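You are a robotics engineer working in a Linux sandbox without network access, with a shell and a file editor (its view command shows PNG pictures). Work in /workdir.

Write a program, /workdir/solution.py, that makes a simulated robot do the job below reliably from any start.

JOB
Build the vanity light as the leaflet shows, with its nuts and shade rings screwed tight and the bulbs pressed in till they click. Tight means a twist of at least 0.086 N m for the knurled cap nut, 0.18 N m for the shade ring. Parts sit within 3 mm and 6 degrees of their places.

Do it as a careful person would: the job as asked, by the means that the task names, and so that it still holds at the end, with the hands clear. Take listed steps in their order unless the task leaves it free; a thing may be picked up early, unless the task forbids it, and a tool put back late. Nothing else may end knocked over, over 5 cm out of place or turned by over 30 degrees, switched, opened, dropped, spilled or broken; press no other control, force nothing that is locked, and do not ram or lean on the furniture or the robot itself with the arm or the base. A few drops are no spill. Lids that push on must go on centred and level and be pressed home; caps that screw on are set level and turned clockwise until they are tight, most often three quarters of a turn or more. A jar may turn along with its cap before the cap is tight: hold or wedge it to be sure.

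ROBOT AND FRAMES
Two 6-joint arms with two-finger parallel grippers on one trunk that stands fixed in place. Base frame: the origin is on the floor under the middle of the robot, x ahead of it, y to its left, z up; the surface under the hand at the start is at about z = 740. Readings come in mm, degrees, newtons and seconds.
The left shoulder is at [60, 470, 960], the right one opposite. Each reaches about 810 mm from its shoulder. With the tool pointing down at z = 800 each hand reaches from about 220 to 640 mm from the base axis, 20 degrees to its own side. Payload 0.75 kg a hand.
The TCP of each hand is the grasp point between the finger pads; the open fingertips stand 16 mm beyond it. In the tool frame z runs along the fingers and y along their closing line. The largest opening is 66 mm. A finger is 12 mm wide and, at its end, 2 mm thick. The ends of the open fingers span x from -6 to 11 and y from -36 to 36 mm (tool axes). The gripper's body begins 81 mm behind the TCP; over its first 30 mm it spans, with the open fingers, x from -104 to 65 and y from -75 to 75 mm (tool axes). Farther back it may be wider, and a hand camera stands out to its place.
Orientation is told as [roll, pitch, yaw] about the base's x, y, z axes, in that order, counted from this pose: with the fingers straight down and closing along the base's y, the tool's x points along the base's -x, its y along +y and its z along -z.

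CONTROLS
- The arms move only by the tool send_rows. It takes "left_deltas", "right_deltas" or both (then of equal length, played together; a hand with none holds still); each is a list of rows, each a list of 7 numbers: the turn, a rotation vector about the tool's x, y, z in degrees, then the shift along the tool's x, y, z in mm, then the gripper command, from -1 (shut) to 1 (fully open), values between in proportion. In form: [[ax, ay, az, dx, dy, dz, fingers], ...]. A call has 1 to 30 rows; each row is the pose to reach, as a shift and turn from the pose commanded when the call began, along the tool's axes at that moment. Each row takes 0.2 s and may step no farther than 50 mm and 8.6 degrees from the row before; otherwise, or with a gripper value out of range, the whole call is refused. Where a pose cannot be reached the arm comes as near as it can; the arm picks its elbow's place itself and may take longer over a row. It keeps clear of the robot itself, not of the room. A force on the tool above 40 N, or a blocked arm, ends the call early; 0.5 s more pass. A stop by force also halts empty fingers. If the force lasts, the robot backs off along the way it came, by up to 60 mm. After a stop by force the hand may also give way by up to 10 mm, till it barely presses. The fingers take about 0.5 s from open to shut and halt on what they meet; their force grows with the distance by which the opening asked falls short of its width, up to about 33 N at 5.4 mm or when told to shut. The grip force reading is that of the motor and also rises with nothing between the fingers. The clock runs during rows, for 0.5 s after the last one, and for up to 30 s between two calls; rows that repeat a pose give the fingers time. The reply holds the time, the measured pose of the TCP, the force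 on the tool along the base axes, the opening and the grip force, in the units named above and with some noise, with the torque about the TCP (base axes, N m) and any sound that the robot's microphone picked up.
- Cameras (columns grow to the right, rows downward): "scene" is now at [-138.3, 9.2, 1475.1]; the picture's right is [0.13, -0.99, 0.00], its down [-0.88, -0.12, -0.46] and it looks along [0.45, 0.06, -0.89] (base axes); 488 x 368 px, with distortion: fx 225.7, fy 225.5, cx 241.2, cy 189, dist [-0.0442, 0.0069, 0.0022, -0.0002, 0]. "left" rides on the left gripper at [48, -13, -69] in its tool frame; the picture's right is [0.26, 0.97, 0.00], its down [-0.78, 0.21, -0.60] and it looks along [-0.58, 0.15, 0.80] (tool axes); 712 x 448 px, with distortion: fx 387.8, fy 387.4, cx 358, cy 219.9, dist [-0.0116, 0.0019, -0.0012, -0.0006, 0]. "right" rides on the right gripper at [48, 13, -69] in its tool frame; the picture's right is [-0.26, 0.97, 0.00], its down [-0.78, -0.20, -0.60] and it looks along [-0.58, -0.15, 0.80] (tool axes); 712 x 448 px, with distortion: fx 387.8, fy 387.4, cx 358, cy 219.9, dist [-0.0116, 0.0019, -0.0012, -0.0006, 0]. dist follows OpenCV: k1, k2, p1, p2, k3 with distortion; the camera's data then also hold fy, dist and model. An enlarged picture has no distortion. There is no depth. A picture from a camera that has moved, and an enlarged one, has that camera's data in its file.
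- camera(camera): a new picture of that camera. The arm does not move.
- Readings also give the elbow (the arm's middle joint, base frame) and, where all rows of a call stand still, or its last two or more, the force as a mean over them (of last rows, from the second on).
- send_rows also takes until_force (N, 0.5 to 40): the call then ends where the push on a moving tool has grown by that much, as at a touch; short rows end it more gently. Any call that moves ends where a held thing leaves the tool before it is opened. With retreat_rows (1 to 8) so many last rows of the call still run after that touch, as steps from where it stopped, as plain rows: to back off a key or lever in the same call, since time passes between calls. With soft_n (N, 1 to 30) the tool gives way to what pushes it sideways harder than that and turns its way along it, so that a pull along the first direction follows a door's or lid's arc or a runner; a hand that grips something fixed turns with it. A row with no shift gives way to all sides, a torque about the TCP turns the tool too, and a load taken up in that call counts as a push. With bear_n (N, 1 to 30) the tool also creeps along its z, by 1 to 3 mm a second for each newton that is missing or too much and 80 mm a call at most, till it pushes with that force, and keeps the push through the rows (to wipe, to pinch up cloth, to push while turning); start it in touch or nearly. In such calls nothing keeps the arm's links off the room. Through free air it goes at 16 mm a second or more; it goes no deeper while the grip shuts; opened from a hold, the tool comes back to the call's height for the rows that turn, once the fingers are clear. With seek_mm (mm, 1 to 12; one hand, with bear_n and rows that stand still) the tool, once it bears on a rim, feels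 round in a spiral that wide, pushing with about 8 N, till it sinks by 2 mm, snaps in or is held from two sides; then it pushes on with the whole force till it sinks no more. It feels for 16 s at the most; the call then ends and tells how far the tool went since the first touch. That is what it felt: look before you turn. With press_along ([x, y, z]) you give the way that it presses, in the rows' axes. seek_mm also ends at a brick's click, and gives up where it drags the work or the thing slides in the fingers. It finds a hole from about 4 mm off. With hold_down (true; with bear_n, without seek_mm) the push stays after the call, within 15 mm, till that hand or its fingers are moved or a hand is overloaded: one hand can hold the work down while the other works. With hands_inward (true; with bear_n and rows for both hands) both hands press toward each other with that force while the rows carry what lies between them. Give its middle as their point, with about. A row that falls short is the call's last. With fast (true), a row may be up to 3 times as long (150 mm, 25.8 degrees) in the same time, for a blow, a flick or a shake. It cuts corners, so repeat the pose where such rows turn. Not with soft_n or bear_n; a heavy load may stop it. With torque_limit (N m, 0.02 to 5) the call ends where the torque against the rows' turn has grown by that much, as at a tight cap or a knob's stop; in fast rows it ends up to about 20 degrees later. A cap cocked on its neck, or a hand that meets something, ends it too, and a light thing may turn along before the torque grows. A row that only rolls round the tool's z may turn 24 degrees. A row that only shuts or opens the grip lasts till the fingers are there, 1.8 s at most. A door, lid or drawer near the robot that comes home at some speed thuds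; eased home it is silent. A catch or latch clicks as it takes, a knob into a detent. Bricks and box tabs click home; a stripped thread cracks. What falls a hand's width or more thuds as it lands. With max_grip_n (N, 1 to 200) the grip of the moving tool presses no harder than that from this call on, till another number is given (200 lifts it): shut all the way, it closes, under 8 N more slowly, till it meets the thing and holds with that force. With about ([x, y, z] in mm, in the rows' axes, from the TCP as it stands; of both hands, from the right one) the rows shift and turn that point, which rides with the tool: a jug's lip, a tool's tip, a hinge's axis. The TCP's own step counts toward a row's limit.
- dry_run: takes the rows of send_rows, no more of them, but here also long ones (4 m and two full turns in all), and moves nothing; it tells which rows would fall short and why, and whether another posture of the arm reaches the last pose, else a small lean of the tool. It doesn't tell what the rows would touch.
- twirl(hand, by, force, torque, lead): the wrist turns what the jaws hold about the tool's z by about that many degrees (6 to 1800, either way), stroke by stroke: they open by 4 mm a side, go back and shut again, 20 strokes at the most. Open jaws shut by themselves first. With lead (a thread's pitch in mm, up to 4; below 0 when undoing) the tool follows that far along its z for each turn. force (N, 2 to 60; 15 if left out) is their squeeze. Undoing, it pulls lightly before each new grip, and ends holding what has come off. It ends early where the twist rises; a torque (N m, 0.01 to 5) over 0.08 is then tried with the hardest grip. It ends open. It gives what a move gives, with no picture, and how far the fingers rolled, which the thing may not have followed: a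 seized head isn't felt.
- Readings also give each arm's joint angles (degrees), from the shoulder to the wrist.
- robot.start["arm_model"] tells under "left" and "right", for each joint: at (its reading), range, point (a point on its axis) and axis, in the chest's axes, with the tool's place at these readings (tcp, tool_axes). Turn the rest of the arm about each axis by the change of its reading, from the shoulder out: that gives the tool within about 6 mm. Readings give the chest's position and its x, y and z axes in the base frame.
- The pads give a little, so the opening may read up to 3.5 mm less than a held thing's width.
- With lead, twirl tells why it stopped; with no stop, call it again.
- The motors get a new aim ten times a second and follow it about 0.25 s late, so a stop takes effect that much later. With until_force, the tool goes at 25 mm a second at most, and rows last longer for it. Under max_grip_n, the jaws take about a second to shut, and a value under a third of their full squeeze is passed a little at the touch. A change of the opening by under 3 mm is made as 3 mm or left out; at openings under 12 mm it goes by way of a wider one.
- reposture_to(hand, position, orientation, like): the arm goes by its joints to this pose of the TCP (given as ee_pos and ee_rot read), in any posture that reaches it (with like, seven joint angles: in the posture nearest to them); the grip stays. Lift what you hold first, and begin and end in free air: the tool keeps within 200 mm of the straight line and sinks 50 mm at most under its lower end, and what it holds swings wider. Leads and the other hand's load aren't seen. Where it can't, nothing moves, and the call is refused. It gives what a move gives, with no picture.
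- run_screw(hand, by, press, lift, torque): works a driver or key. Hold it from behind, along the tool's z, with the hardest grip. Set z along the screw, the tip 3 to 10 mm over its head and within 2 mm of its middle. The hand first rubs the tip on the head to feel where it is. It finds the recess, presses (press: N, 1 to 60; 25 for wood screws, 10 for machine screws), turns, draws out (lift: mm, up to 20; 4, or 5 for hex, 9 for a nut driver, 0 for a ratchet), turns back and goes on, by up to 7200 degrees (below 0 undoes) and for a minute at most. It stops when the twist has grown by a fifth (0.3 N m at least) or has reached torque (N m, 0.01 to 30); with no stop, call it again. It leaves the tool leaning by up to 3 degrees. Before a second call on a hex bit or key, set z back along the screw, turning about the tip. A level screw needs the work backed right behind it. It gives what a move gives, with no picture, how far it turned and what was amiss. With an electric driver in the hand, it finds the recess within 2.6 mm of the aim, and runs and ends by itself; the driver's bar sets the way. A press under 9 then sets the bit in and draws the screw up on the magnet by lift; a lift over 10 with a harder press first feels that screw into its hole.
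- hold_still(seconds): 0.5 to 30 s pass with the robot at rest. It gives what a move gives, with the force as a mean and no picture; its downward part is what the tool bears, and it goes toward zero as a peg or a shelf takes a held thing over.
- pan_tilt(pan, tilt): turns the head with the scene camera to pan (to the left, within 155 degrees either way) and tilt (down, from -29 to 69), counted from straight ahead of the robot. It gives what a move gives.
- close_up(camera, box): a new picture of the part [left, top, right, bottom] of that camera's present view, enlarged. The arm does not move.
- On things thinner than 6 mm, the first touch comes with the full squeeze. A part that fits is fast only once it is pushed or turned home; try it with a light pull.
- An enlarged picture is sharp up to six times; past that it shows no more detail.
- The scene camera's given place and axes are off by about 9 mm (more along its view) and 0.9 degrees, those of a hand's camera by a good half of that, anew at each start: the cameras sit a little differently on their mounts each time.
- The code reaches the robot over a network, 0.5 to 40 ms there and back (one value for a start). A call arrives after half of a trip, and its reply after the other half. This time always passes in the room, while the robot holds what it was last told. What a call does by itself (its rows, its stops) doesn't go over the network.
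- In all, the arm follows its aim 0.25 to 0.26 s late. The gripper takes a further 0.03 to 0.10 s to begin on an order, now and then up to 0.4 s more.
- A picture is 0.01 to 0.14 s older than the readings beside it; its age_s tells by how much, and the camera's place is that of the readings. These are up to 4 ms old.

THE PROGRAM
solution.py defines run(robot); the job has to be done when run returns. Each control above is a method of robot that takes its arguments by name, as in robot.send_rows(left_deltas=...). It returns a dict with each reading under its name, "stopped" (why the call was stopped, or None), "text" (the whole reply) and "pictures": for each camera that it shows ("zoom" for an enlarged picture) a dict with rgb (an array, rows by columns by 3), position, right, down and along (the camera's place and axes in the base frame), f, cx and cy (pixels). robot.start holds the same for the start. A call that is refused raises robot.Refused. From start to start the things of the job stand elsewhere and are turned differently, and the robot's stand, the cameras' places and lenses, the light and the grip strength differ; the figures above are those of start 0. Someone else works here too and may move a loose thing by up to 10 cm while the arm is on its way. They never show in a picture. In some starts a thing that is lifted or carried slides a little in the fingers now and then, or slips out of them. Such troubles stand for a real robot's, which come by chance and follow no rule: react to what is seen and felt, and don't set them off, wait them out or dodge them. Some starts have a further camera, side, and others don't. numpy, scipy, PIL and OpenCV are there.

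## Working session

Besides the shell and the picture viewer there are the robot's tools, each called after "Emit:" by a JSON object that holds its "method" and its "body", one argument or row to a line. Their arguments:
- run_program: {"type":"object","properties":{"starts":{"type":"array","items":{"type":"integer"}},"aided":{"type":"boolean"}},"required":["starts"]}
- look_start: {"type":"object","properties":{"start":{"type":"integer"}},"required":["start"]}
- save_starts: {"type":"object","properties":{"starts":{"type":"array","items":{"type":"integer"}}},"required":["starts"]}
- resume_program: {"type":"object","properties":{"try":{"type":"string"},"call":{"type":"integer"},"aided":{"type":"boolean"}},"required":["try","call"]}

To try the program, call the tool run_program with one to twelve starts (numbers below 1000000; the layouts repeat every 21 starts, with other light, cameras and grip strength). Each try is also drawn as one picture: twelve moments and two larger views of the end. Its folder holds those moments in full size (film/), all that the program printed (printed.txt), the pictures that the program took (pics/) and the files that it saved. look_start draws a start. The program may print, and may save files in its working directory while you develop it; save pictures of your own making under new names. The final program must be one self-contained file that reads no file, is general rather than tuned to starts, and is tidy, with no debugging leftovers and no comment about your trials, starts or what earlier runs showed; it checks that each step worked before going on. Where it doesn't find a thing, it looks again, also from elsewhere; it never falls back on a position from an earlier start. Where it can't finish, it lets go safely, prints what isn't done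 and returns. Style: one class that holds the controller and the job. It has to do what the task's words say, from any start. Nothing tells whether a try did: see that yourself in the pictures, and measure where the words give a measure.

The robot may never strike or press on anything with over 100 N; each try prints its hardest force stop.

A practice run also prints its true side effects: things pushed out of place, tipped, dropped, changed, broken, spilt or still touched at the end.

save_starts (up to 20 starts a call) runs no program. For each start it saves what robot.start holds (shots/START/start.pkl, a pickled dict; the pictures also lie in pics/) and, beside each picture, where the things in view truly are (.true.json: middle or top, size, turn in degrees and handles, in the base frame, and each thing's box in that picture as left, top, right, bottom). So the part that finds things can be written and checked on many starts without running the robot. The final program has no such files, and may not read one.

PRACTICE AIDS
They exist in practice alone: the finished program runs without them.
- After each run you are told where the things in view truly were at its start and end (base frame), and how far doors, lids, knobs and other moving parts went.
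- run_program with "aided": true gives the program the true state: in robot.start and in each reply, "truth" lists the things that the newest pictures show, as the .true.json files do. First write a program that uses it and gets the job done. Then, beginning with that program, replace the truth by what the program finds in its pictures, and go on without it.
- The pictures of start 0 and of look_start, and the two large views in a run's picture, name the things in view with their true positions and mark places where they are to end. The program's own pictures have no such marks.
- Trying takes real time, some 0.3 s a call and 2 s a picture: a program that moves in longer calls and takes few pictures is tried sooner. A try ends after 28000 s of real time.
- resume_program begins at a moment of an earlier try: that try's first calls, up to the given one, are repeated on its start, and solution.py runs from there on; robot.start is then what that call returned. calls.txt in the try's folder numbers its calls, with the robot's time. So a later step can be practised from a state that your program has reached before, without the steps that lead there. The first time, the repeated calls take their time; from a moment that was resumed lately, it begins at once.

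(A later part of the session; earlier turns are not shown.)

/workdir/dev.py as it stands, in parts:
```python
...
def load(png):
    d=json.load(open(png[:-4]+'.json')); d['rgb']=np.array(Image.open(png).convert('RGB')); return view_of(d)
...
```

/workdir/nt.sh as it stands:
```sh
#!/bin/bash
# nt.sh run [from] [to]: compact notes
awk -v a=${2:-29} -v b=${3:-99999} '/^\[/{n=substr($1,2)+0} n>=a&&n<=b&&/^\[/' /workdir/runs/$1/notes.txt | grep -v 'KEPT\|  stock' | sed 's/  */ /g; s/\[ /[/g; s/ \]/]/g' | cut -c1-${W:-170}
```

Emit:
{"method": "run_program", "body": {
  "starts": [21,22,23,24,25,26,27,28,29,30,31,32],
  "aided": true
}}

```text
start 21: the program ran to its end; ended at 36 s after 60 calls; force stops 0; side effects: none; picture: runs/019_start21/film.png
truly, at the start (base frame, mm): lamp cover bar middle [327.0, 150.0, 760.0], turned -90.0 degrees; socket cup middle [367.0, -338.0, 755.0], turned -167.0 degrees; shade gasket middle [573.0, 355.0, 759.0], turned 90.0 degrees; frosted dish shade middle [327.0, 523.0, 766.0], turned 80.0 degrees; socket cup middle [335.0, -161.0, 758.0], turned -98.0 degrees; shade gasket middle [573.0, 275.0, 759.0], turned 90.0 degrees; frosted dish shade middle [558.0, 509.0, 766.0], turned 7.0 degrees; socket cup middle [420.0, -140.0, 758.0], turned 90.0 degrees; shade gasket middle [573.0, 195.0, 759.0], turned 90.0 degrees; frosted dish shade middle [609.0, -197.0, 766.0], turned -52.0 degrees; knurled cap nut middle [420.0, -220.0, 759.0], turned 90.0 degrees; knurled cap nut middle [262.0, -262.0, 749.0], turned -81.0 degrees; shade ring middle [581.0, 116.0, 759.0], turned -70.0 degrees; push-in bulb middle [527.0, 709.0, 759.0], turned 59.0 degrees; shade ring middle [560.0, 13.0, 759.0], turned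 -124.0 degrees; push-in bulb middle [408.0, 699.0, 759.0], turned 35.0 degrees
truly, at the end (base frame, mm): lamp cover bar middle [327.0, 150.0, 760.0], turned -90.0 degrees; socket cup middle [367.0, -338.0, 755.0], turned -167.0 degrees; shade gasket middle [573.0, 355.0, 759.0], turned 90.0 degrees; frosted dish shade middle [327.0, 523.0, 766.0], turned 80.0 degrees; socket cup middle [335.0, -161.0, 758.0], turned -98.0 degrees; shade gasket middle [573.0, 275.0, 759.0], turned 90.0 degrees; frosted dish shade middle [558.0, 509.0, 766.0], turned 7.0 degrees; socket cup middle [420.0, -140.0, 758.0], turned 90.0 degrees; shade gasket middle [573.0, 195.0, 759.0], turned 90.0 degrees; frosted dish shade middle [609.0, -197.0, 766.0], turned -52.0 degrees; knurled cap nut middle [420.0, -220.0, 759.0], turned 90.0 degrees; knurled cap nut middle [262.0, -262.0, 749.0], turned -81.0 degrees; shade ring middle [581.0, 116.0, 759.0], turned -70.0 degrees; push-in bulb middle [527.0, 709.0, 759.0], turned 59.0 degrees; shade ring middle [560.0, 13.0, 759.0], turned -124.0 degrees; push-in bulb middle [408.0, 699.0, 759.0], turned 35.0 degrees
Stopped: row 1 steps farther than a row can; nothing moved.
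The right hand could not be withdrawn: row 1 steps farther than a row can; nothing moved.
Not done: bar, nut, nut, cup, cup, cup, gasket, gasket, gasket, shade, shade, shade, ring, ring, ring, bulb, bulb, bulb.

start 22: the program ran to its end; ended at 925 s after 667 calls; force stops 0; side effects: none; picture: runs/019_start22/film.png
truly, at the start (base frame, mm): lamp cover bar middle [317.0, 131.0, 760.0], turned 97.0 degrees; socket cup middle [277.0, -142.0, 756.0], turned 46.0 degrees; shade gasket middle [573.0, 355.0, 759.0], turned 90.0 degrees; frosted dish shade middle [370.0, 475.0, 766.0], turned 90.0 degrees; socket cup middle [335.0, -279.0, 758.0], turned -61.0 degrees; shade gasket middle [573.0, 275.0, 759.0], turned 90.0 degrees; frosted dish shade middle [540.0, 475.0, 766.0], turned 90.0 degrees; socket cup middle [442.0, -138.0, 758.0], turned 3.0 degrees; shade gasket middle [573.0, 195.0, 759.0], turned 90.0 degrees; frosted dish shade middle [563.0, -179.0, 766.0], turned 90.0 degrees; knurled cap nut middle [438.0, -202.0, 759.0], turned -164.0 degrees; knurled cap nut middle [376.0, -393.0, 750.0], turned 64.0 degrees; shade ring middle [588.0, 87.0, 759.0], turned -100.0 degrees; push-in bulb middle [449.0, 687.0, 759.0], turned -31.0 degrees; shade ring middle [573.0, 25.0, 759.0], turned 90.0 degrees; push-in bulb middle [565.0, 744.0, 759.0], turned 90.0 degrees
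truly, at the end (base frame, mm): lamp cover bar middle [439.0, 154.0, 776.0], turned 90.0 degrees; socket cup middle [437.0, 13.0, 796.0], turned -90.0 degrees; shade gasket middle [439.0, 152.0, 807.0], turned 82.0 degrees; frosted dish shade middle [439.0, 153.0, 826.0], turned 161.0 degrees; socket cup middle [440.0, 292.0, 796.0], turned 109.0 degrees; shade gasket middle [440.0, 293.0, 807.0], turned 89.0 degrees; frosted dish shade middle [440.0, 292.0, 826.0], turned 73.0 degrees; socket cup middle [439.0, 153.0, 796.0], turned 47.0 degrees; shade gasket middle [438.0, 13.0, 807.0], turned 53.0 degrees; frosted dish shade middle [439.0, 12.0, 826.0], turned 136.0 degrees; knurled cap nut middle [438.0, 82.0, 796.0], turned -39.0 degrees; shade ring middle [438.0, 152.0, 823.0], turned -61.0 degrees; push-in bulb middle [437.0, 12.0, 854.0], turned 132.0 degrees; shade ring middle [439.0, 292.0, 823.0], turned 145.0 degrees; push-in bulb middle [439.0, 292.0, 854.0], turned 17.0 degrees; shade ring middle [437.0, 12.0, 823.0], turned 38.0 degrees
The vanity light is built.

start 23: the program ran to its end; ended at 451 s after 318 calls; force stops 0; side effects: none; picture: runs/019_start23/film.png
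truly, at the start (base frame, mm): lamp cover bar middle [327.0, 200.0, 760.0], turned -90.0 degrees; socket cup middle [303.0, -111.0, 758.0], turned -87.0 degrees; shade gasket middle [573.0, 405.0, 759.0], turned 90.0 degrees; frosted dish shade middle [333.0, 561.0, 766.0], turned 20.0 degrees; socket cup middle [339.0, -220.0, 758.0], turned -110.0 degrees; shade gasket middle [573.0, 325.0, 759.0], turned 90.0 degrees; frosted dish shade middle [523.0, 530.0, 766.0], turned -95.0 degrees; socket cup middle [440.0, -105.0, 758.0], turned -63.0 degrees; shade gasket middle [573.0, 245.0, 759.0], turned 90.0 degrees; frosted dish shade middle [602.0, -143.0, 766.0], turned -45.0 degrees; knurled cap nut middle [420.0, -170.0, 759.0], turned 90.0 degrees; knurled cap nut middle [383.0, -161.0, 759.0], turned 90.0 degrees; shade ring middle [622.0, 148.0, 759.0], turned -177.0 degrees; push-in bulb middle [333.0, 770.0, 759.0], turned 140.0 degrees; shade ring middle [557.0, 87.0, 759.0], turned 174.0 degrees; push-in bulb middle [585.0, 729.0, 759.0], turned -58.0 degrees
truly, at the end (base frame, mm): lamp cover bar middle [436.0, 202.0, 776.0], turned -91.0 degrees; socket cup middle [303.0, -111.0, 758.0], turned -87.0 degrees; shade gasket middle [573.0, 405.0, 759.0], turned 90.0 degrees; frosted dish shade middle [333.0, 561.0, 766.0], turned 20.0 degrees; socket cup middle [433.0, 61.0, 796.0], turned 50.0 degrees; shade gasket middle [573.0, 325.0, 759.0], turned 90.0 degrees; frosted dish shade middle [523.0, 530.0, 766.0], turned -95.0 degrees; socket cup middle [440.0, -105.0, 758.0], turned -63.0 degrees; shade gasket middle [573.0, 245.0, 759.0], turned 90.0 degrees; frosted dish shade middle [602.0, -143.0, 766.0], turned -45.0 degrees; shade ring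 middle [622.0, 148.0, 759.0], turned -177.0 degrees; push-in bulb middle [333.0, 770.0, 759.0], turned 140.0 degrees; shade ring middle [557.0, 87.0, 759.0], turned 174.0 degrees; push-in bulb middle [585.0, 729.0, 759.0], turned -58.0 degrees; shade ring middle [550.0, -2.0, 759.0], turned -35.0 degrees; push-in bulb middle [725.0, 504.0, 759.0], turned -155.0 degrees
Stopped: the cup is stuck on its socket.
Not done: cup, cup, cup, gasket, gasket, gasket, shade, shade, shade, ring, ring, ring, bulb, bulb, bulb.

start 24: the program ran to its end; ended at 999 s after 710 calls; force stops 1, the hardest at 40 N; side effects: none; picture: runs/019_start24/film.png
truly, at the start (base frame, mm): lamp cover bar middle [355.0, 103.0, 760.0], turned -93.0 degrees; socket cup middle [351.0, -173.0, 758.0], turned 36.0 degrees; shade gasket middle [623.0, 305.0, 759.0], turned 90.0 degrees; frosted dish shade middle [420.0, 425.0, 766.0], turned 90.0 degrees; socket cup middle [344.0, -296.0, 758.0], turned -10.0 degrees; shade gasket middle [623.0, 225.0, 759.0], turned 90.0 degrees; frosted dish shade middle [579.0, 440.0, 766.0], turned -15.0 degrees; socket cup middle [470.0, -190.0, 758.0], turned 90.0 degrees; shade gasket middle [623.0, 145.0, 759.0], turned 90.0 degrees; frosted dish shade middle [595.0, -235.0, 766.0], turned 90.0 degrees; knurled cap nut middle [486.0, -249.0, 759.0], turned -134.0 degrees; knurled cap nut middle [412.0, -239.0, 759.0], turned 126.0 degrees; shade ring middle [586.0, -131.0, 759.0], turned 116.0 degrees; push-in bulb middle [447.0, 618.0, 759.0], turned -52.0 degrees; shade ring middle [673.0, -129.0, 759.0], turned -139.0 degrees; push-in bulb middle [634.0, 559.0, 768.0], turned 95.0 degrees
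truly, at the end (base frame, mm): lamp cover bar middle [496.0, 100.0, 776.0], turned -91.0 degrees; socket cup middle [497.0, 239.0, 796.0], turned 126.0 degrees; shade gasket middle [608.0, 288.0, 760.0], turned 77.0 degrees; frosted dish shade middle [406.0, 436.0, 766.0], turned 89.0 degrees; socket cup middle [496.0, 99.0, 796.0], turned -124.0 degrees; shade gasket middle [391.0, 287.0, 751.0], turned 42.0 degrees; frosted dish shade middle [595.0, 456.0, 766.0], turned -18.0 degrees; socket cup middle [493.0, -40.0, 796.0], turned 59.0 degrees; shade gasket middle [498.0, 97.0, 823.0], turned 86.0 degrees; frosted dish shade middle [595.0, -235.0, 766.0], turned 90.0 degrees; knurled cap nut middle [497.0, 170.0, 796.0], turned -152.0 degrees; shade ring middle [586.0, -131.0, 759.0], turned 116.0 degrees; push-in bulb middle [447.0, 618.0, 759.0], turned -52.0 degrees; shade ring middle [673.0, -129.0, 759.0], turned -139.0 degrees; push-in bulb middle [634.0, 559.0, 768.0], turned 93.0 degrees; shade ring middle [572.0, -347.0, 759.0], turned -138.0 degrees
Stopped: the gasket lies otherwise in the fingers.
Not done: gasket, gasket, shade, shade, shade, ring, ring, ring, bulb, bulb, bulb.

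start 25: the program ran to its end; ended at 39 s after 60 calls; force stops 0; side effects: none; picture: runs/019_start25/film.png
truly, at the start (base frame, mm): lamp cover bar middle [327.0, 150.0, 760.0], turned -90.0 degrees; socket cup middle [366.0, -294.0, 758.0], turned -3.0 degrees; shade gasket middle [573.0, 355.0, 759.0], turned 90.0 degrees; frosted dish shade middle [356.0, 506.0, 766.0], turned 120.0 degrees; socket cup middle [294.0, -162.0, 758.0], turned 129.0 degrees; shade gasket middle [573.0, 275.0, 759.0], turned 90.0 degrees; frosted dish shade middle [540.0, 475.0, 766.0], turned 90.0 degrees; socket cup middle [420.0, -140.0, 758.0], turned 90.0 degrees; shade gasket middle [573.0, 195.0, 759.0], turned 90.0 degrees; frosted dish shade middle [602.0, -231.0, 766.0], turned -146.0 degrees; knurled cap nut middle [479.0, -206.0, 759.0], turned 109.0 degrees; knurled cap nut middle [637.0, -56.0, 749.0], turned -93.0 degrees; shade ring middle [536.0, 102.0, 759.0], turned -172.0 degrees; push-in bulb middle [416.0, 660.0, 759.0], turned 141.0 degrees; shade ring middle [570.0, 16.0, 759.0], turned 49.0 degrees; push-in bulb middle [549.0, 719.0, 759.0], turned 152.0 degrees
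truly, at the end (base frame, mm): lamp cover bar middle [327.0, 150.0, 760.0], turned -90.0 degrees; socket cup middle [366.0, -294.0, 758.0], turned -3.0 degrees; shade gasket middle [573.0, 355.0, 759.0], turned 90.0 degrees; frosted dish shade middle [356.0, 506.0, 766.0], turned 120.0 degrees; socket cup middle [294.0, -162.0, 758.0], turned 129.0 degrees; shade gasket middle [573.0, 275.0, 759.0], turned 90.0 degrees; frosted dish shade middle [540.0, 475.0, 766.0], turned 90.0 degrees; socket cup middle [420.0, -140.0, 758.0], turned 90.0 degrees; shade gasket middle [573.0, 195.0, 759.0], turned 90.0 degrees; frosted dish shade middle [602.0, -231.0, 766.0], turned -146.0 degrees; knurled cap nut middle [479.0, -206.0, 759.0], turned 109.0 degrees; knurled cap nut middle [637.0, -56.0, 749.0], turned -93.0 degrees; shade ring middle [536.0, 102.0, 759.0], turned -172.0 degrees; push-in bulb middle [416.0, 660.0, 759.0], turned 141.0 degrees; shade ring middle [570.0, 16.0, 759.0], turned 49.0 degrees; push-in bulb middle [549.0, 719.0, 759.0], turned 152.0 degrees
Stopped: row 1 steps farther than a row can; nothing moved.
The right hand could not be withdrawn: row 1 steps farther than a row can; nothing moved.
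Not done: bar, nut, nut, cup, cup, cup, gasket, gasket, gasket, shade, shade, shade, ring, ring, ring, bulb, bulb, bulb.

start 26: the program ran to its end; ended at 39 s after 60 calls; force stops 0; side effects: none; picture: runs/019_start26/film.png
truly, at the start (base frame, mm): lamp cover bar middle [327.0, 50.0, 760.0], turned -90.0 degrees; socket cup middle [344.0, -206.0, 758.0], turned -76.0 degrees; shade gasket middle [573.0, 255.0, 759.0], turned 90.0 degrees; frosted dish shade middle [370.0, 375.0, 766.0], turned 90.0 degrees; socket cup middle [356.0, -387.0, 758.0], turned -162.0 degrees; shade gasket middle [573.0, 175.0, 759.0], turned 90.0 degrees; frosted dish shade middle [559.0, 383.0, 766.0], turned 161.0 degrees; socket cup middle [424.0, -265.0, 758.0], turned -113.0 degrees; shade gasket middle [573.0, 95.0, 759.0], turned 90.0 degrees; frosted dish shade middle [562.0, -307.0, 766.0], turned 28.0 degrees; knurled cap nut middle [420.0, -320.0, 759.0], turned 90.0 degrees; knurled cap nut middle [276.0, -386.0, 750.0], turned 142.0 degrees; shade ring middle [548.0, -157.0, 759.0], turned 80.0 degrees; push-in bulb middle [342.0, 574.0, 759.0], turned -162.0 degrees; shade ring middle [611.0, -47.0, 759.0], turned 128.0 degrees; push-in bulb middle [511.0, 544.0, 763.0], turned 27.0 degrees
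truly, at the end (base frame, mm): lamp cover bar middle [327.0, 50.0, 760.0], turned -90.0 degrees; socket cup middle [344.0, -206.0, 758.0], turned -76.0 degrees; shade gasket middle [573.0, 255.0, 759.0], turned 90.0 degrees; frosted dish shade middle [370.0, 375.0, 766.0], turned 90.0 degrees; socket cup middle [356.0, -387.0, 758.0], turned -162.0 degrees; shade gasket middle [573.0, 175.0, 759.0], turned 90.0 degrees; frosted dish shade middle [559.0, 383.0, 766.0], turned 161.0 degrees; socket cup middle [424.0, -265.0, 758.0], turned -113.0 degrees; shade gasket middle [573.0, 95.0, 759.0], turned 90.0 degrees; frosted dish shade middle [562.0, -307.0, 766.0], turned 28.0 degrees; knurled cap nut middle [420.0, -320.0, 759.0], turned 90.0 degrees; knurled cap nut middle [276.0, -386.0, 750.0], turned 142.0 degrees; shade ring middle [548.0, -157.0, 759.0], turned 80.0 degrees; push-in bulb middle [342.0, 574.0, 759.0], turned -162.0 degrees; shade ring middle [611.0, -47.0, 759.0], turned 128.0 degrees; push-in bulb middle [511.0, 544.0, 763.0], turned 27.0 degrees
Stopped: row 1 steps farther than a row can; nothing moved.
The right hand could not be withdrawn: row 1 steps farther than a row can; nothing moved.
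Not done: bar, nut, nut, cup, cup, cup, gasket, gasket, gasket, shade, shade, shade, ring, ring, ring, bulb, bulb, bulb.

start 27: the program ran to its end; ended at 44 s after 60 calls; force stops 0; side effects: none; picture: runs/019_start27/film.png
truly, at the start (base frame, mm): lamp cover bar middle [377.0, 200.0, 760.0], turned -90.0 degrees; socket cup middle [321.0, -96.0, 755.0], turned 14.0 degrees; shade gasket middle [623.0, 405.0, 759.0], turned 90.0 degrees; frosted dish shade middle [362.0, 670.0, 766.0], turned -92.0 degrees; socket cup middle [366.0, -192.0, 758.0], turned 62.0 degrees; shade gasket middle [623.0, 325.0, 759.0], turned 90.0 degrees; frosted dish shade middle [646.0, 535.0, 766.0], turned -116.0 degrees; socket cup middle [470.0, -90.0, 758.0], turned 90.0 degrees; shade gasket middle [623.0, 245.0, 759.0], turned 90.0 degrees; frosted dish shade middle [619.0, -150.0, 766.0], turned -155.0 degrees; knurled cap nut middle [494.0, -150.0, 759.0], turned -32.0 degrees; knurled cap nut middle [552.0, -268.0, 759.0], turned 173.0 degrees; shade ring middle [606.0, 150.0, 759.0], turned 79.0 degrees; push-in bulb middle [652.0, 668.0, 767.0], turned 106.0 degrees; shade ring middle [673.0, 71.0, 759.0], turned 57.0 degrees; push-in bulb middle [517.0, 725.0, 759.0], turned 25.0 degrees
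truly, at the end (base frame, mm): lamp cover bar middle [377.0, 200.0, 760.0], turned -90.0 degrees; socket cup middle [321.0, -96.0, 755.0], turned 14.0 degrees; shade gasket middle [623.0, 405.0, 759.0], turned 90.0 degrees; frosted dish shade middle [362.0, 670.0, 766.0], turned -92.0 degrees; socket cup middle [366.0, -192.0, 758.0], turned 62.0 degrees; shade gasket middle [623.0, 325.0, 759.0], turned 90.0 degrees; frosted dish shade middle [646.0, 535.0, 766.0], turned -116.0 degrees; socket cup middle [470.0, -90.0, 758.0], turned 90.0 degrees; shade gasket middle [623.0, 245.0, 759.0], turned 90.0 degrees; frosted dish shade middle [619.0, -150.0, 766.0], turned -155.0 degrees; knurled cap nut middle [494.0, -150.0, 759.0], turned -32.0 degrees; knurled cap nut middle [552.0, -268.0, 759.0], turned 173.0 degrees; shade ring middle [606.0, 150.0, 759.0], turned 79.0 degrees; push-in bulb middle [652.0, 668.0, 767.0], turned 106.0 degrees; shade ring middle [673.0, 71.0, 759.0], turned 57.0 degrees; push-in bulb middle [517.0, 725.0, 759.0], turned 25.0 degrees
Stopped: row 1 steps farther than a row can; nothing moved.
The right hand could not be withdrawn: row 1 steps farther than a row can; nothing moved.
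Not done: bar, nut, nut, cup, cup, cup, gasket, gasket, gasket, shade, shade, shade, ring, ring, ring, bulb, bulb, bulb.

start 28: the program ran to its end; ended at 40 s after 60 calls; force stops 0; side effects: none; picture: runs/019_start28/film.png
truly, at the start (base frame, mm): lamp cover bar middle [327.0, 50.0, 760.0], turned -90.0 degrees; socket cup middle [330.0, -230.0, 758.0], turned 90.0 degrees; shade gasket middle [573.0, 255.0, 759.0], turned 90.0 degrees; frosted dish shade middle [370.0, 375.0, 766.0], turned 90.0 degrees; socket cup middle [340.0, -387.0, 758.0], turned 79.0 degrees; shade gasket middle [573.0, 175.0, 759.0], turned 90.0 degrees; frosted dish shade middle [540.0, 375.0, 766.0], turned 90.0 degrees; socket cup middle [420.0, -240.0, 758.0], turned 90.0 degrees; shade gasket middle [573.0, 95.0, 759.0], turned 90.0 degrees; frosted dish shade middle [562.0, -340.0, 766.0], turned -88.0 degrees; knurled cap nut middle [411.0, -304.0, 759.0], turned -1.0 degrees; knurled cap nut middle [261.0, -344.0, 750.0], turned -121.0 degrees; shade ring middle [545.0, -214.0, 759.0], turned 45.0 degrees; push-in bulb middle [272.0, 482.0, 763.0], turned -178.0 degrees; shade ring middle [584.0, -98.0, 759.0], turned 59.0 degrees; push-in bulb middle [696.0, 399.0, 759.0], turned -172.0 degrees
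truly, at the end (base frame, mm): lamp cover bar middle [327.0, 50.0, 760.0], turned -90.0 degrees; socket cup middle [330.0, -230.0, 758.0], turned 90.0 degrees; shade gasket middle [573.0, 255.0, 759.0], turned 90.0 degrees; frosted dish shade middle [370.0, 375.0, 766.0], turned 90.0 degrees; socket cup middle [340.0, -387.0, 758.0], turned 79.0 degrees; shade gasket middle [573.0, 175.0, 759.0], turned 90.0 degrees; frosted dish shade middle [540.0, 375.0, 766.0], turned 90.0 degrees; socket cup middle [420.0, -240.0, 758.0], turned 90.0 degrees; shade gasket middle [573.0, 95.0, 759.0], turned 90.0 degrees; frosted dish shade middle [562.0, -340.0, 766.0], turned -88.0 degrees; knurled cap nut middle [411.0, -304.0, 759.0], turned -1.0 degrees; knurled cap nut middle [261.0, -344.0, 750.0], turned -121.0 degrees; shade ring middle [545.0, -214.0, 759.0], turned 45.0 degrees; push-in bulb middle [272.0, 482.0, 763.0], turned -178.0 degrees; shade ring middle [584.0, -98.0, 759.0], turned 59.0 degrees; push-in bulb middle [696.0, 399.0, 759.0], turned -172.0 degrees
Stopped: row 1 steps farther than a row can; nothing moved.
The right hand could not be withdrawn: row 1 steps farther than a row can; nothing moved.
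Not done: bar, nut, nut, cup, cup, cup, gasket, gasket, gasket, shade, shade, shade, ring, ring, ring, bulb, bulb, bulb.

start 29: the program ran to its end; ended at 1439 s after 1060 calls; force stops 1, the hardest at 40 N; side effects: none; picture: runs/019_start29/film.png
truly, at the start (base frame, mm): lamp cover bar middle [327.0, 150.0, 760.0], turned -90.0 degrees; socket cup middle [323.0, -367.0, 749.0], turned -35.0 degrees; shade gasket middle [573.0, 355.0, 759.0], turned 90.0 degrees; frosted dish shade middle [370.0, 475.0, 766.0], turned 90.0 degrees; socket cup middle [315.0, -255.0, 758.0], turned 156.0 degrees; shade gasket middle [573.0, 275.0, 759.0], turned 90.0 degrees; frosted dish shade middle [540.0, 475.0, 766.0], turned 90.0 degrees; socket cup middle [420.0, -140.0, 758.0], turned 90.0 degrees; shade gasket middle [573.0, 195.0, 759.0], turned 90.0 degrees; frosted dish shade middle [612.0, -242.0, 766.0], turned 147.0 degrees; knurled cap nut middle [456.0, -191.0, 759.0], turned 139.0 degrees; knurled cap nut middle [382.0, -272.0, 759.0], turned 21.0 degrees; shade ring middle [685.0, -105.0, 750.0], turned -152.0 degrees; push-in bulb middle [531.0, 663.0, 759.0], turned -13.0 degrees; shade ring middle [606.0, 34.0, 759.0], turned -116.0 degrees; push-in bulb middle [693.0, 506.0, 759.0], turned -124.0 degrees
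truly, at the end (base frame, mm): lamp cover bar middle [436.0, 162.0, 776.0], turned -92.0 degrees; shade gasket middle [384.0, 158.0, 767.0], turned 179.0 degrees; frosted dish shade middle [351.0, 28.0, 774.0], turned -67.0 degrees; shade gasket middle [433.0, 21.0, 807.0], turned 36.0 degrees; frosted dish shade middle [436.0, 160.0, 822.0], turned 54.0 degrees; socket cup middle [433.0, 21.0, 796.0], turned 50.0 degrees; shade gasket middle [451.0, 261.0, 802.0], turned 106.0 degrees; frosted dish shade middle [440.0, 302.0, 827.0], turned 148.0 degrees; knurled cap nut middle [437.0, 231.0, 796.0], turned 170.0 degrees; knurled cap nut middle [434.0, 91.0, 796.0], turned -147.0 degrees; shade ring middle [302.0, 95.0, 772.0], turned -155.0 degrees; push-in bulb middle [531.0, 663.0, 759.0], turned -13.0 degrees; shade ring middle [439.0, 301.0, 824.0], turned -101.0 degrees; push-in bulb middle [693.0, 506.0, 759.0], turned -124.0 degrees; shade ring middle [433.0, 21.0, 823.0], turned -163.0 degrees; push-in bulb middle [359.0, 710.0, 759.0], turned 111.0 degrees
Stopped: a ring was not found.
Not done: ring, bulb, bulb, bulb.

start 30: the program ran to its end; ended at 907 s after 659 calls; force stops 1, the hardest at 44 N; side effects: none; picture: runs/019_start30/film.png
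truly, at the start (base frame, mm): lamp cover bar middle [377.0, 200.0, 760.0], turned -90.0 degrees; socket cup middle [363.0, -67.0, 758.0], turned 157.0 degrees; shade gasket middle [623.0, 405.0, 759.0], turned 90.0 degrees; frosted dish shade middle [420.0, 525.0, 766.0], turned 90.0 degrees; socket cup middle [327.0, -166.0, 756.0], turned -136.0 degrees; shade gasket middle [623.0, 325.0, 759.0], turned 90.0 degrees; frosted dish shade middle [590.0, 525.0, 766.0], turned 90.0 degrees; socket cup middle [457.0, -166.0, 758.0], turned -103.0 degrees; shade gasket middle [623.0, 245.0, 759.0], turned 90.0 degrees; frosted dish shade middle [670.0, -115.0, 766.0], turned 166.0 degrees; knurled cap nut middle [542.0, -162.0, 759.0], turned -10.0 degrees; knurled cap nut middle [440.0, -71.0, 759.0], turned -129.0 degrees; shade ring middle [549.0, -86.0, 759.0], turned -148.0 degrees; push-in bulb middle [661.0, 695.0, 763.0], turned 36.0 degrees; shade ring middle [604.0, 150.0, 759.0], turned 3.0 degrees; push-in bulb middle [330.0, 682.0, 765.0], turned 153.0 degrees
truly, at the end (base frame, mm): lamp cover bar middle [492.0, 201.0, 776.0], turned -90.0 degrees; socket cup middle [492.0, 59.0, 796.0], turned 167.0 degrees; shade gasket middle [494.0, 340.0, 807.0], turned 83.0 degrees; frosted dish shade middle [420.0, 525.0, 766.0], turned 90.0 degrees; socket cup middle [493.0, 200.0, 796.0], turned -175.0 degrees; shade gasket middle [629.0, 301.0, 760.0], turned 124.0 degrees; frosted dish shade middle [590.0, 525.0, 766.0], turned 90.0 degrees; socket cup middle [494.0, 340.0, 796.0], turned -47.0 degrees; shade gasket middle [492.0, 200.0, 807.0], turned 96.0 degrees; frosted dish shade middle [670.0, -115.0, 766.0], turned 166.0 degrees; knurled cap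 nut middle [493.0, 270.0, 796.0], turned 39.0 degrees; knurled cap nut middle [493.0, 130.0, 796.0], turned -162.0 degrees; shade ring middle [549.0, -86.0, 759.0], turned -148.0 degrees; push-in bulb middle [661.0, 695.0, 763.0], turned 27.0 degrees; shade ring middle [604.0, 150.0, 759.0], turned 3.0 degrees; push-in bulb middle [455.0, 746.0, 759.0], turned -55.0 degrees
Stopped: a gasket was not found.
Not done: gasket, shade, shade, shade, ring, ring, ring, bulb, bulb, bulb.

start 31: the program ran to its end; ended at 979 s after 707 calls; force stops 1, the hardest at 60 N; side effects: none; picture: runs/019_start31/film.png
truly, at the start (base frame, mm): lamp cover bar middle [327.0, 250.0, 760.0], turned -90.0 degrees; socket cup middle [506.0, -91.0, 758.0], turned 38.0 degrees; shade gasket middle [573.0, 455.0, 759.0], turned 90.0 degrees; frosted dish shade middle [314.0, 754.0, 762.0], turned 47.0 degrees; socket cup middle [347.0, -142.0, 758.0], turned 74.0 degrees; shade gasket middle [573.0, 375.0, 759.0], turned 90.0 degrees; frosted dish shade middle [540.0, 575.0, 766.0], turned 90.0 degrees; socket cup middle [420.0, -40.0, 758.0], turned 90.0 degrees; shade gasket middle [573.0, 295.0, 759.0], turned 90.0 degrees; frosted dish shade middle [629.0, -87.0, 765.0], turned -172.0 degrees; knurled cap nut middle [436.0, -103.0, 759.0], turned 146.0 degrees; knurled cap nut middle [431.0, -311.0, 750.0], turned -120.0 degrees; shade ring middle [572.0, 109.0, 759.0], turned 91.0 degrees; push-in bulb middle [269.0, 514.0, 763.0], turned -58.0 degrees; shade ring middle [633.0, 174.0, 757.0], turned 4.0 degrees; push-in bulb middle [695.0, 577.0, 759.0], turned 106.0 degrees
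truly, at the end (base frame, mm): lamp cover bar middle [445.0, 250.0, 776.0], turned -90.0 degrees; socket cup middle [444.0, 250.0, 796.0], turned 89.0 degrees; shade gasket middle [442.0, 244.0, 823.0], turned 63.0 degrees; frosted dish shade middle [446.0, 117.0, 840.0], turned -29.0 degrees; socket cup middle [445.0, 390.0, 796.0], turned -67.0 degrees; shade gasket middle [447.0, 387.0, 823.0], turned 92.0 degrees; frosted dish shade middle [540.0, 575.0, 766.0], turned 90.0 degrees; socket cup middle [445.0, 109.0, 796.0], turned 101.0 degrees; shade gasket middle [458.0, 81.0, 813.0], turned 14.0 degrees; frosted dish shade middle [631.0, -87.0, 765.0], turned -172.0 degrees; knurled cap nut middle [445.0, 180.0, 796.0], turned 165.0 degrees; shade ring middle [572.0, 109.0, 759.0], turned 91.0 degrees; push-in bulb middle [269.0, 514.0, 763.0], turned -56.0 degrees; shade ring middle [634.0, 174.0, 757.0], turned 3.0 degrees; push-in bulb middle [695.0, 577.0, 759.0], turned 106.0 degrees; shade ring middle [349.0, -4.0, 759.0], turned 134.0 degrees
Stopped: the shade is stuck on its socket.
Not done: shade, shade, shade, ring, ring, ring, bulb, bulb, bulb.

start 32: the program ran to its end; ended at 873 s after 892 calls; force stops 0; side effects: none; picture: runs/019_start32/film.png
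truly, at the start (base frame, mm): lamp cover bar middle [327.0, 350.0, 760.0], turned -90.0 degrees; socket cup middle [349.0, -36.0, 758.0], turned 57.0 degrees; shade gasket middle [573.0, 555.0, 759.0], turned 90.0 degrees; frosted dish shade middle [370.0, 675.0, 766.0], turned 90.0 degrees; socket cup middle [363.0, -139.0, 754.0], turned 60.0 degrees; shade gasket middle [573.0, 475.0, 759.0], turned 90.0 degrees; frosted dish shade middle [540.0, 675.0, 766.0], turned 90.0 degrees; socket cup middle [420.0, 60.0, 758.0], turned 90.0 degrees; shade gasket middle [573.0, 395.0, 759.0], turned 90.0 degrees; frosted dish shade middle [642.0, 2.0, 763.0], turned 101.0 degrees; knurled cap nut middle [451.0, 9.0, 759.0], turned 25.0 degrees; knurled cap nut middle [324.0, 99.0, 759.0], turned -65.0 degrees; shade ring middle [573.0, 305.0, 759.0], turned 90.0 degrees; push-in bulb middle [489.0, 796.0, 772.0], turned 63.0 degrees; shade ring middle [607.0, 213.0, 759.0], turned 24.0 degrees; push-in bulb middle [303.0, 796.0, 768.0], turned 169.0 degrees
truly, at the end (base frame, mm): lamp cover bar middle [444.0, 350.0, 776.0], turned -90.0 degrees; socket cup middle [349.0, -36.0, 758.0], turned 57.0 degrees; shade gasket middle [573.0, 555.0, 759.0], turned 90.0 degrees; frosted dish shade middle [370.0, 675.0, 766.0], turned 90.0 degrees; socket cup middle [363.0, -139.0, 754.0], turned 59.0 degrees; shade gasket middle [573.0, 475.0, 759.0], turned 90.0 degrees; frosted dish shade middle [540.0, 675.0, 766.0], turned 90.0 degrees; socket cup middle [420.0, 60.0, 758.0], turned 90.0 degrees; shade gasket middle [573.0, 395.0, 759.0], turned 90.0 degrees; frosted dish shade middle [642.0, 2.0, 763.0], turned 101.0 degrees; shade ring middle [573.0, 305.0, 759.0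], turned 90.0 degrees; push-in bulb middle [490.0, 799.0, 771.0], turned 74.0 degrees; shade ring middle [607.0, 213.0, 759.0], turned 24.0 degrees; push-in bulb middle [303.0, 796.0, 768.0], turned 169.0 degrees; shade ring middle [576.0, 117.0, 759.0], turned -89.0 degrees; push-in bulb middle [667.0, 651.0, 759.0], turned -85.0 degrees
Stopped: a nut was not found.
Not done: nut, cup, cup, cup, gasket, gasket, gasket, shade, shade, shade, ring, ring, ring, bulb, bulb, bulb.
```

```bash
cd /workdir; W=220 ./nt.sh 019_start21 0 | head -40; python3 - <<'E'
import pickle,numpy as np
np.set_printoptions(precision=2,suppress=True,linewidth=200)
s,log=pickle.load(open('/workdir/runs/019_start21/log.pkl','rb'))
for n,k,r,st in log[-6:]:
    print(n,{a:(np.array(b) if 'deltas' in a else b) for a,b in k.items()},r.get('stopped'))
    print(r.get('right_ee_pos'),r.get('right_joint angles'),np.degrees(st['right']['aim']))
E
```

```text
[30 10.4] mount 0.81
[30 10.4] mount 0.78
[30 10.4] calib 0.80 n403 chi 3 [18.57 17.25 -2.43 -2.79 3. 0.] fixture [28.15 27.37 0.38]
[30 10.4] calib 0.80 n185 chi 3 [-4.77 -9.49 -0.83 1.48 2.43 1.63] fixture [0. -3.26 0.41]
[30 10.4] calib 0.73 n106 chi 0 [2.02 1.08 1.91 -0.16 0.05 0.05] fixture [0.52 0.58 -0.21]
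[30 10.4] fixture hidden
[30 10.4] fixture hidden
[30 10.4] fixture hidden
[30 10.4] PICK bar left cost 0.6 grip 0 [329.32 152.54 751.99] lean 1 d 413 q456 [-3. 43. 39.] to 0.0
[30 10.4] REFUSED send_rows the controller broke the call off; the robot may have moved
[30 10.4] HITCH the controller broke the call off; the robot may have moved
[30 10.4] PICK bar left cost 0.6 grip 0 [329.32 152.54 751.99] lean 1 d 413 q456 [-3. 43. 39.] to 0.0
[30 10.4] REFUSED send_rows row 1 steps farther than a row can; nothing moved
[30 10.4] HITCH row 1 steps farther than a row can; nothing moved
[30 10.4] PICK bar left cost 0.6 grip 0 [329.32 152.54 751.99] lean 1 d 413 q456 [-3. 43. 39.] to 0.0
[30 10.4] REFUSED send_rows row 1 steps farther than a row can; nothing moved
[30 10.4] HITCH row 1 steps farther than a row can; nothing moved
[30 10.4] PICK bar left cost 0.6 grip 0 [329.32 152.54 751.99] lean 1 d 413 q456 [-3. 43. 39.] to 0.0
[30 10.4] REFUSED send_rows row 1 steps farther than a row can; nothing moved
[30 10.4] HITCH row 1 steps farther than a row can; nothing moved
[30 10.4] PICK bar left cost 0.6 grip 0 [329.32 152.54 751.99] lean 1 d 413 q456 [-3. 43. 39.] to 0.0
[30 10.4] REFUSED send_rows row 1 steps farther than a row can; nothing moved
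[30 10.4] HITCH row 1 steps farther than a row can; nothing moved
[30 10.4] PICK bar left cost 0.6 grip 0 [329.32 152.54 751.99] lean 1 d 413 q456 [-3. 43. 39.] to 0.0
[30 10.4] REFUSED send_rows row 1 steps farther than a row can; nothing moved
[30 10.4] HITCH row 1 steps farther than a row can; nothing moved
[30 10.4] PICK bar left cost 0.6 grip 0 [329.32 152.54 751.99] lean 1 d 413 q456 [-3. 43. 39.] to 0.0
[30 10.4] REFUSED send_rows row 1 steps farther than a row can; nothing moved
[30 10.4] HITCH row 1 steps farther than a row can; nothing moved
[30 10.4] PICK bar left cost 0.6 grip 0 [329.32 152.54 751.99] lean 1 d 413 q456 [-3. 43. 39.] to 0.0
[30 10.4] REFUSED send_rows row 1 steps farther than a row can; nothing moved
[30 10.4] HITCH row 1 steps farther than a row can; nothing moved
[30 10.4] PICK bar left cost 0.6 grip 0 [329.32 152.54 751.99] lean 1 d 413 q456 [-3. 43. 39.] to 0.0
[30 10.4] REFUSED send_rows row 1 steps farther than a row can; nothing moved
[30 10.4] HITCH row 1 steps farther than a row can; nothing moved
[30 10.4] PICK bar left cost 0.6 grip 0 [329.32 152.54 751.99] lean 1 d 413 q456 [-3. 43. 39.] to 0.0
[30 10.4] REFUSED send_rows row 1 steps farther than a row can; nothing moved
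[30 10.4] HITCH row 1 steps farther than a row can; nothing moved
[30 10.4] PICK bar left cost 0.6 grip 0 [329.32 152.54 751.99] lean 1 d 413 q456 [-3. 43. 39.] to 0.0
[30 10.4] REFUSED send_rows row 1 steps farther than a row can; nothing moved
close_up {'camera': 'left', 'box': [348.0, 0.0, 712.0, 229.0]} None
None None [ 66.04  14.5   61.87  -0.2  102.78  51.1 ]
close_up {'camera': 'left', 'box': [174.0, 200.0, 538.0, 429.0]} None
None None [ 66.04  14.5   61.87  -0.2  102.78  51.1 ]
camera {'camera': 'right'} None
None None [ 66.04  14.5   61.87  -0.2  102.78  51.1 ]
close_up {'camera': 'right', 'box': [0.0, 0.0, 364.0, 229.0]} None
None None [ 66.04  14.5   61.87  -0.2  102.78  51.1 ]
close_up {'camera': 'right', 'box': [348.0, 0.0, 712.0, 229.0]} None
None None [ 66.04  14.5   61.87  -0.2  102.78  51.1 ]
close_up {'camera': 'right', 'box': [174.0, 200.0, 538.0, 429.0]} None
None None [ 66.04  14.5   61.87  -0.2  102.78  51.1 ]
```

```bash
cd /workdir && for s in 21 22 23 24 25 26 27 28 29 30 31 32; do echo "== $s $(grep -c REFUSED runs/019_start$s/notes.txt) $(grep 'real seconds' runs/019_start$s/notes.txt) | $(grep REFUSED runs/019_start$s/notes.txt | head -1)"; grep -m1 -A1 PICK runs/019_start$s/notes.txt | cut -c1-120; done; tail -33 runs/019_start21/calls.txt | head -5 | cut -c1-600; ls -la runs/019_start21 | head -20
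```

```text
== 21 30 [30 10.4] real seconds 684 | [30 10.4] REFUSED send_rows the controller broke the call off; the robot may have moved
[30 10.4] PICK bar left cost 0.6 grip 0 [329.32 152.54 751.99] lean 1 d 413 q456 [-3. 43. 39.] to 0.0
[30 10.4] REFUSED send_rows the controller broke the call off; the robot may have moved
== 22 0 [667 925.0] real seconds 2534 | 
[30 10.2] PICK bar left cost 0.5 grip 0 [325.31 125.68 751.72] lean 1 d 430 q456 [ 1. 48. 32.] to 0.0
[33 39.1]     calib 0.73 n393 chi 12 [-0.77  3.19 -5.41 -0.61 -0.5  -0.71] fixture [-2.15  3.91  0.24]
== 23 0 [318 451.5] real seconds 1442 | 
[30 10.4] PICK bar left cost 0.5 grip 0 [328.17 200.14 748.66] lean 0 d 379 q456 [-0. 39. 41.] to 0.0
[33 38.3]     calib 0.75 n389 chi 4 [-1.26  2.69 -2.35 -0.22 -0.21 -0.47] fixture [-1.4   2.47  0.09]
== 24 0 [710 999.4] real seconds 2335 | 
[30 9.1] PICK bar left cost 5.0 grip 0 [352.5  105.25 747.89] lean 1 d 466 q456 [ 1. 49. 44.] to 0.0
[33 38.4]     calib 0.78 n285 chi 8 [ 1.05  3.4  -2.34 -0.71 -0.55 -0.8 ] fixture [-0.73  3.09  0.17]
== 25 30 [30 10.5] real seconds 723 | [30 10.5] REFUSED send_rows the controller broke the call off; the robot may have moved
[30 10.5] PICK bulb left cost 14.2 grip 10 [584.01 562.52 756.59] lean 15 d 530 q456 [  6.  50. -27.] to [360.82 675.89]
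[30 10.5] REFUSED send_rows the controller broke the call off; the robot may have moved
== 26 30 [30 10.2] real seconds 697 | [30 10.2] REFUSED send_rows the controller broke the call off; the robot may have moved
[30 10.2] PICK bar left cost 5.6 grip 0 [328.9   53.12 748.66] lean 1 d 496 q456 [-3. 56. 33.] to 0.0
[30 10.2] REFUSED send_rows the controller broke the call off; the robot may have moved
== 27 30 [30 10.6] real seconds 766 | [30 10.6] REFUSED send_rows the controller broke the call off; the robot may have moved
[30 10.6] PICK bulb left cost 15.6 grip 8 [640.41 706.62 755.1 ] lean 29 d 531 q456 [15. 34. 62.] to [412.18 513.24]
[30 10.6] REFUSED send_rows the controller broke the call off; the robot may have moved
== 28 30 [30 10.2] real seconds 725 | [30 10.2] REFUSED send_rows the controller broke the call off; the robot may have moved
[30 10.2] PICK bulb left cost 13.4 grip 9 [636.88 458.73 753.31] lean 11 d 537 q456 [ -7.  53. -85.] to [352.09 608.83]
[30 10.2] REFUSED send_rows the controller broke the call off; the robot may have moved
== 29 0 [1060 1439.3] real seconds 4135 | 
[30 10.1] PICK bar left cost 0.6 grip 0 [327.13 154.4  749.87] lean 1 d 414 q456 [-5. 43. 39.] to 0.0
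[33 40.1]     calib 0.77 n433 chi 5 [-0.5   4.39  0.38 -0.65  0.36 -0.57] fixture [-2.17  4.41  0.28]
== 30 0 [659 907.1] real seconds 2294 | 
[30 9.6] PICK bulb left cost 14.3 grip 8 [301.89 697.18 746.06] lean 3 d 348 q456 [-3. 37. 63.] to [479.35 723.53]
[33 38.8]     fixture hidden
== 31 0 [707 978.6] real seconds 2442 | 
[33 17.1] PICK bar left cost 0.6 grip 0 [333.6  249.35 749.15] lean 0 d 351 q456 [-1. 38. 49.] to 0.0
[36 42.0]     calib 0.70 n441 chi 5 [ 0.3  -0.66 -2.46  0.03 -0.21 -0.47] fixture [-0.14 -0.25 -0.15]
== 32 0 [892 872.8] real seconds 2504 | 
[33 16.7] PICK bar left cost 2.3 grip 0 [319.19 351.21 748.17] lean 0 d 282 q456 [ 1. 25. 64.] to 0.0
[36 41.1]     calib 0.73 n426 chi 8 [-0.63  1.99 -2.25 -0.48 -0.11 -0.57] fixture [-0.86  1.   -0.08]
1 2.5 s reposture_to
2 3.5 s hold_still
3 5.2 s reposture_to
4 6.2 s hold_still
5 6.2 s camera
total 1308
drwxr-xr-x  4 agent agent    4096 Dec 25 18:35 .
drwxr-xr-x 68 agent agent    4096 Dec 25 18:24 ..
-rw-r--r--  1 agent agent     542 Jan  1  1970 calls.txt
drwxr-xr-x  2 agent agent    4096 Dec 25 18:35 film
-rw-r--r--  1 agent agent 1041830 Jan  1  1970 film.png
-rw-r--r--  1 agent agent  127817 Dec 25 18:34 log.pkl
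-rw-r--r--  1 agent agent    7735 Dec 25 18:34 notes.txt
drwxr-xr-x  2 agent agent    4096 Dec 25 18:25 pics
-rw-r--r--  1 agent agent     271 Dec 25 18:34 printed.txt
-rw-r--r--  1 agent agent  103117 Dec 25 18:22 solution.py
-rw-r--r--  1 agent agent   21269 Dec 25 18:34 state_30.pkl
```

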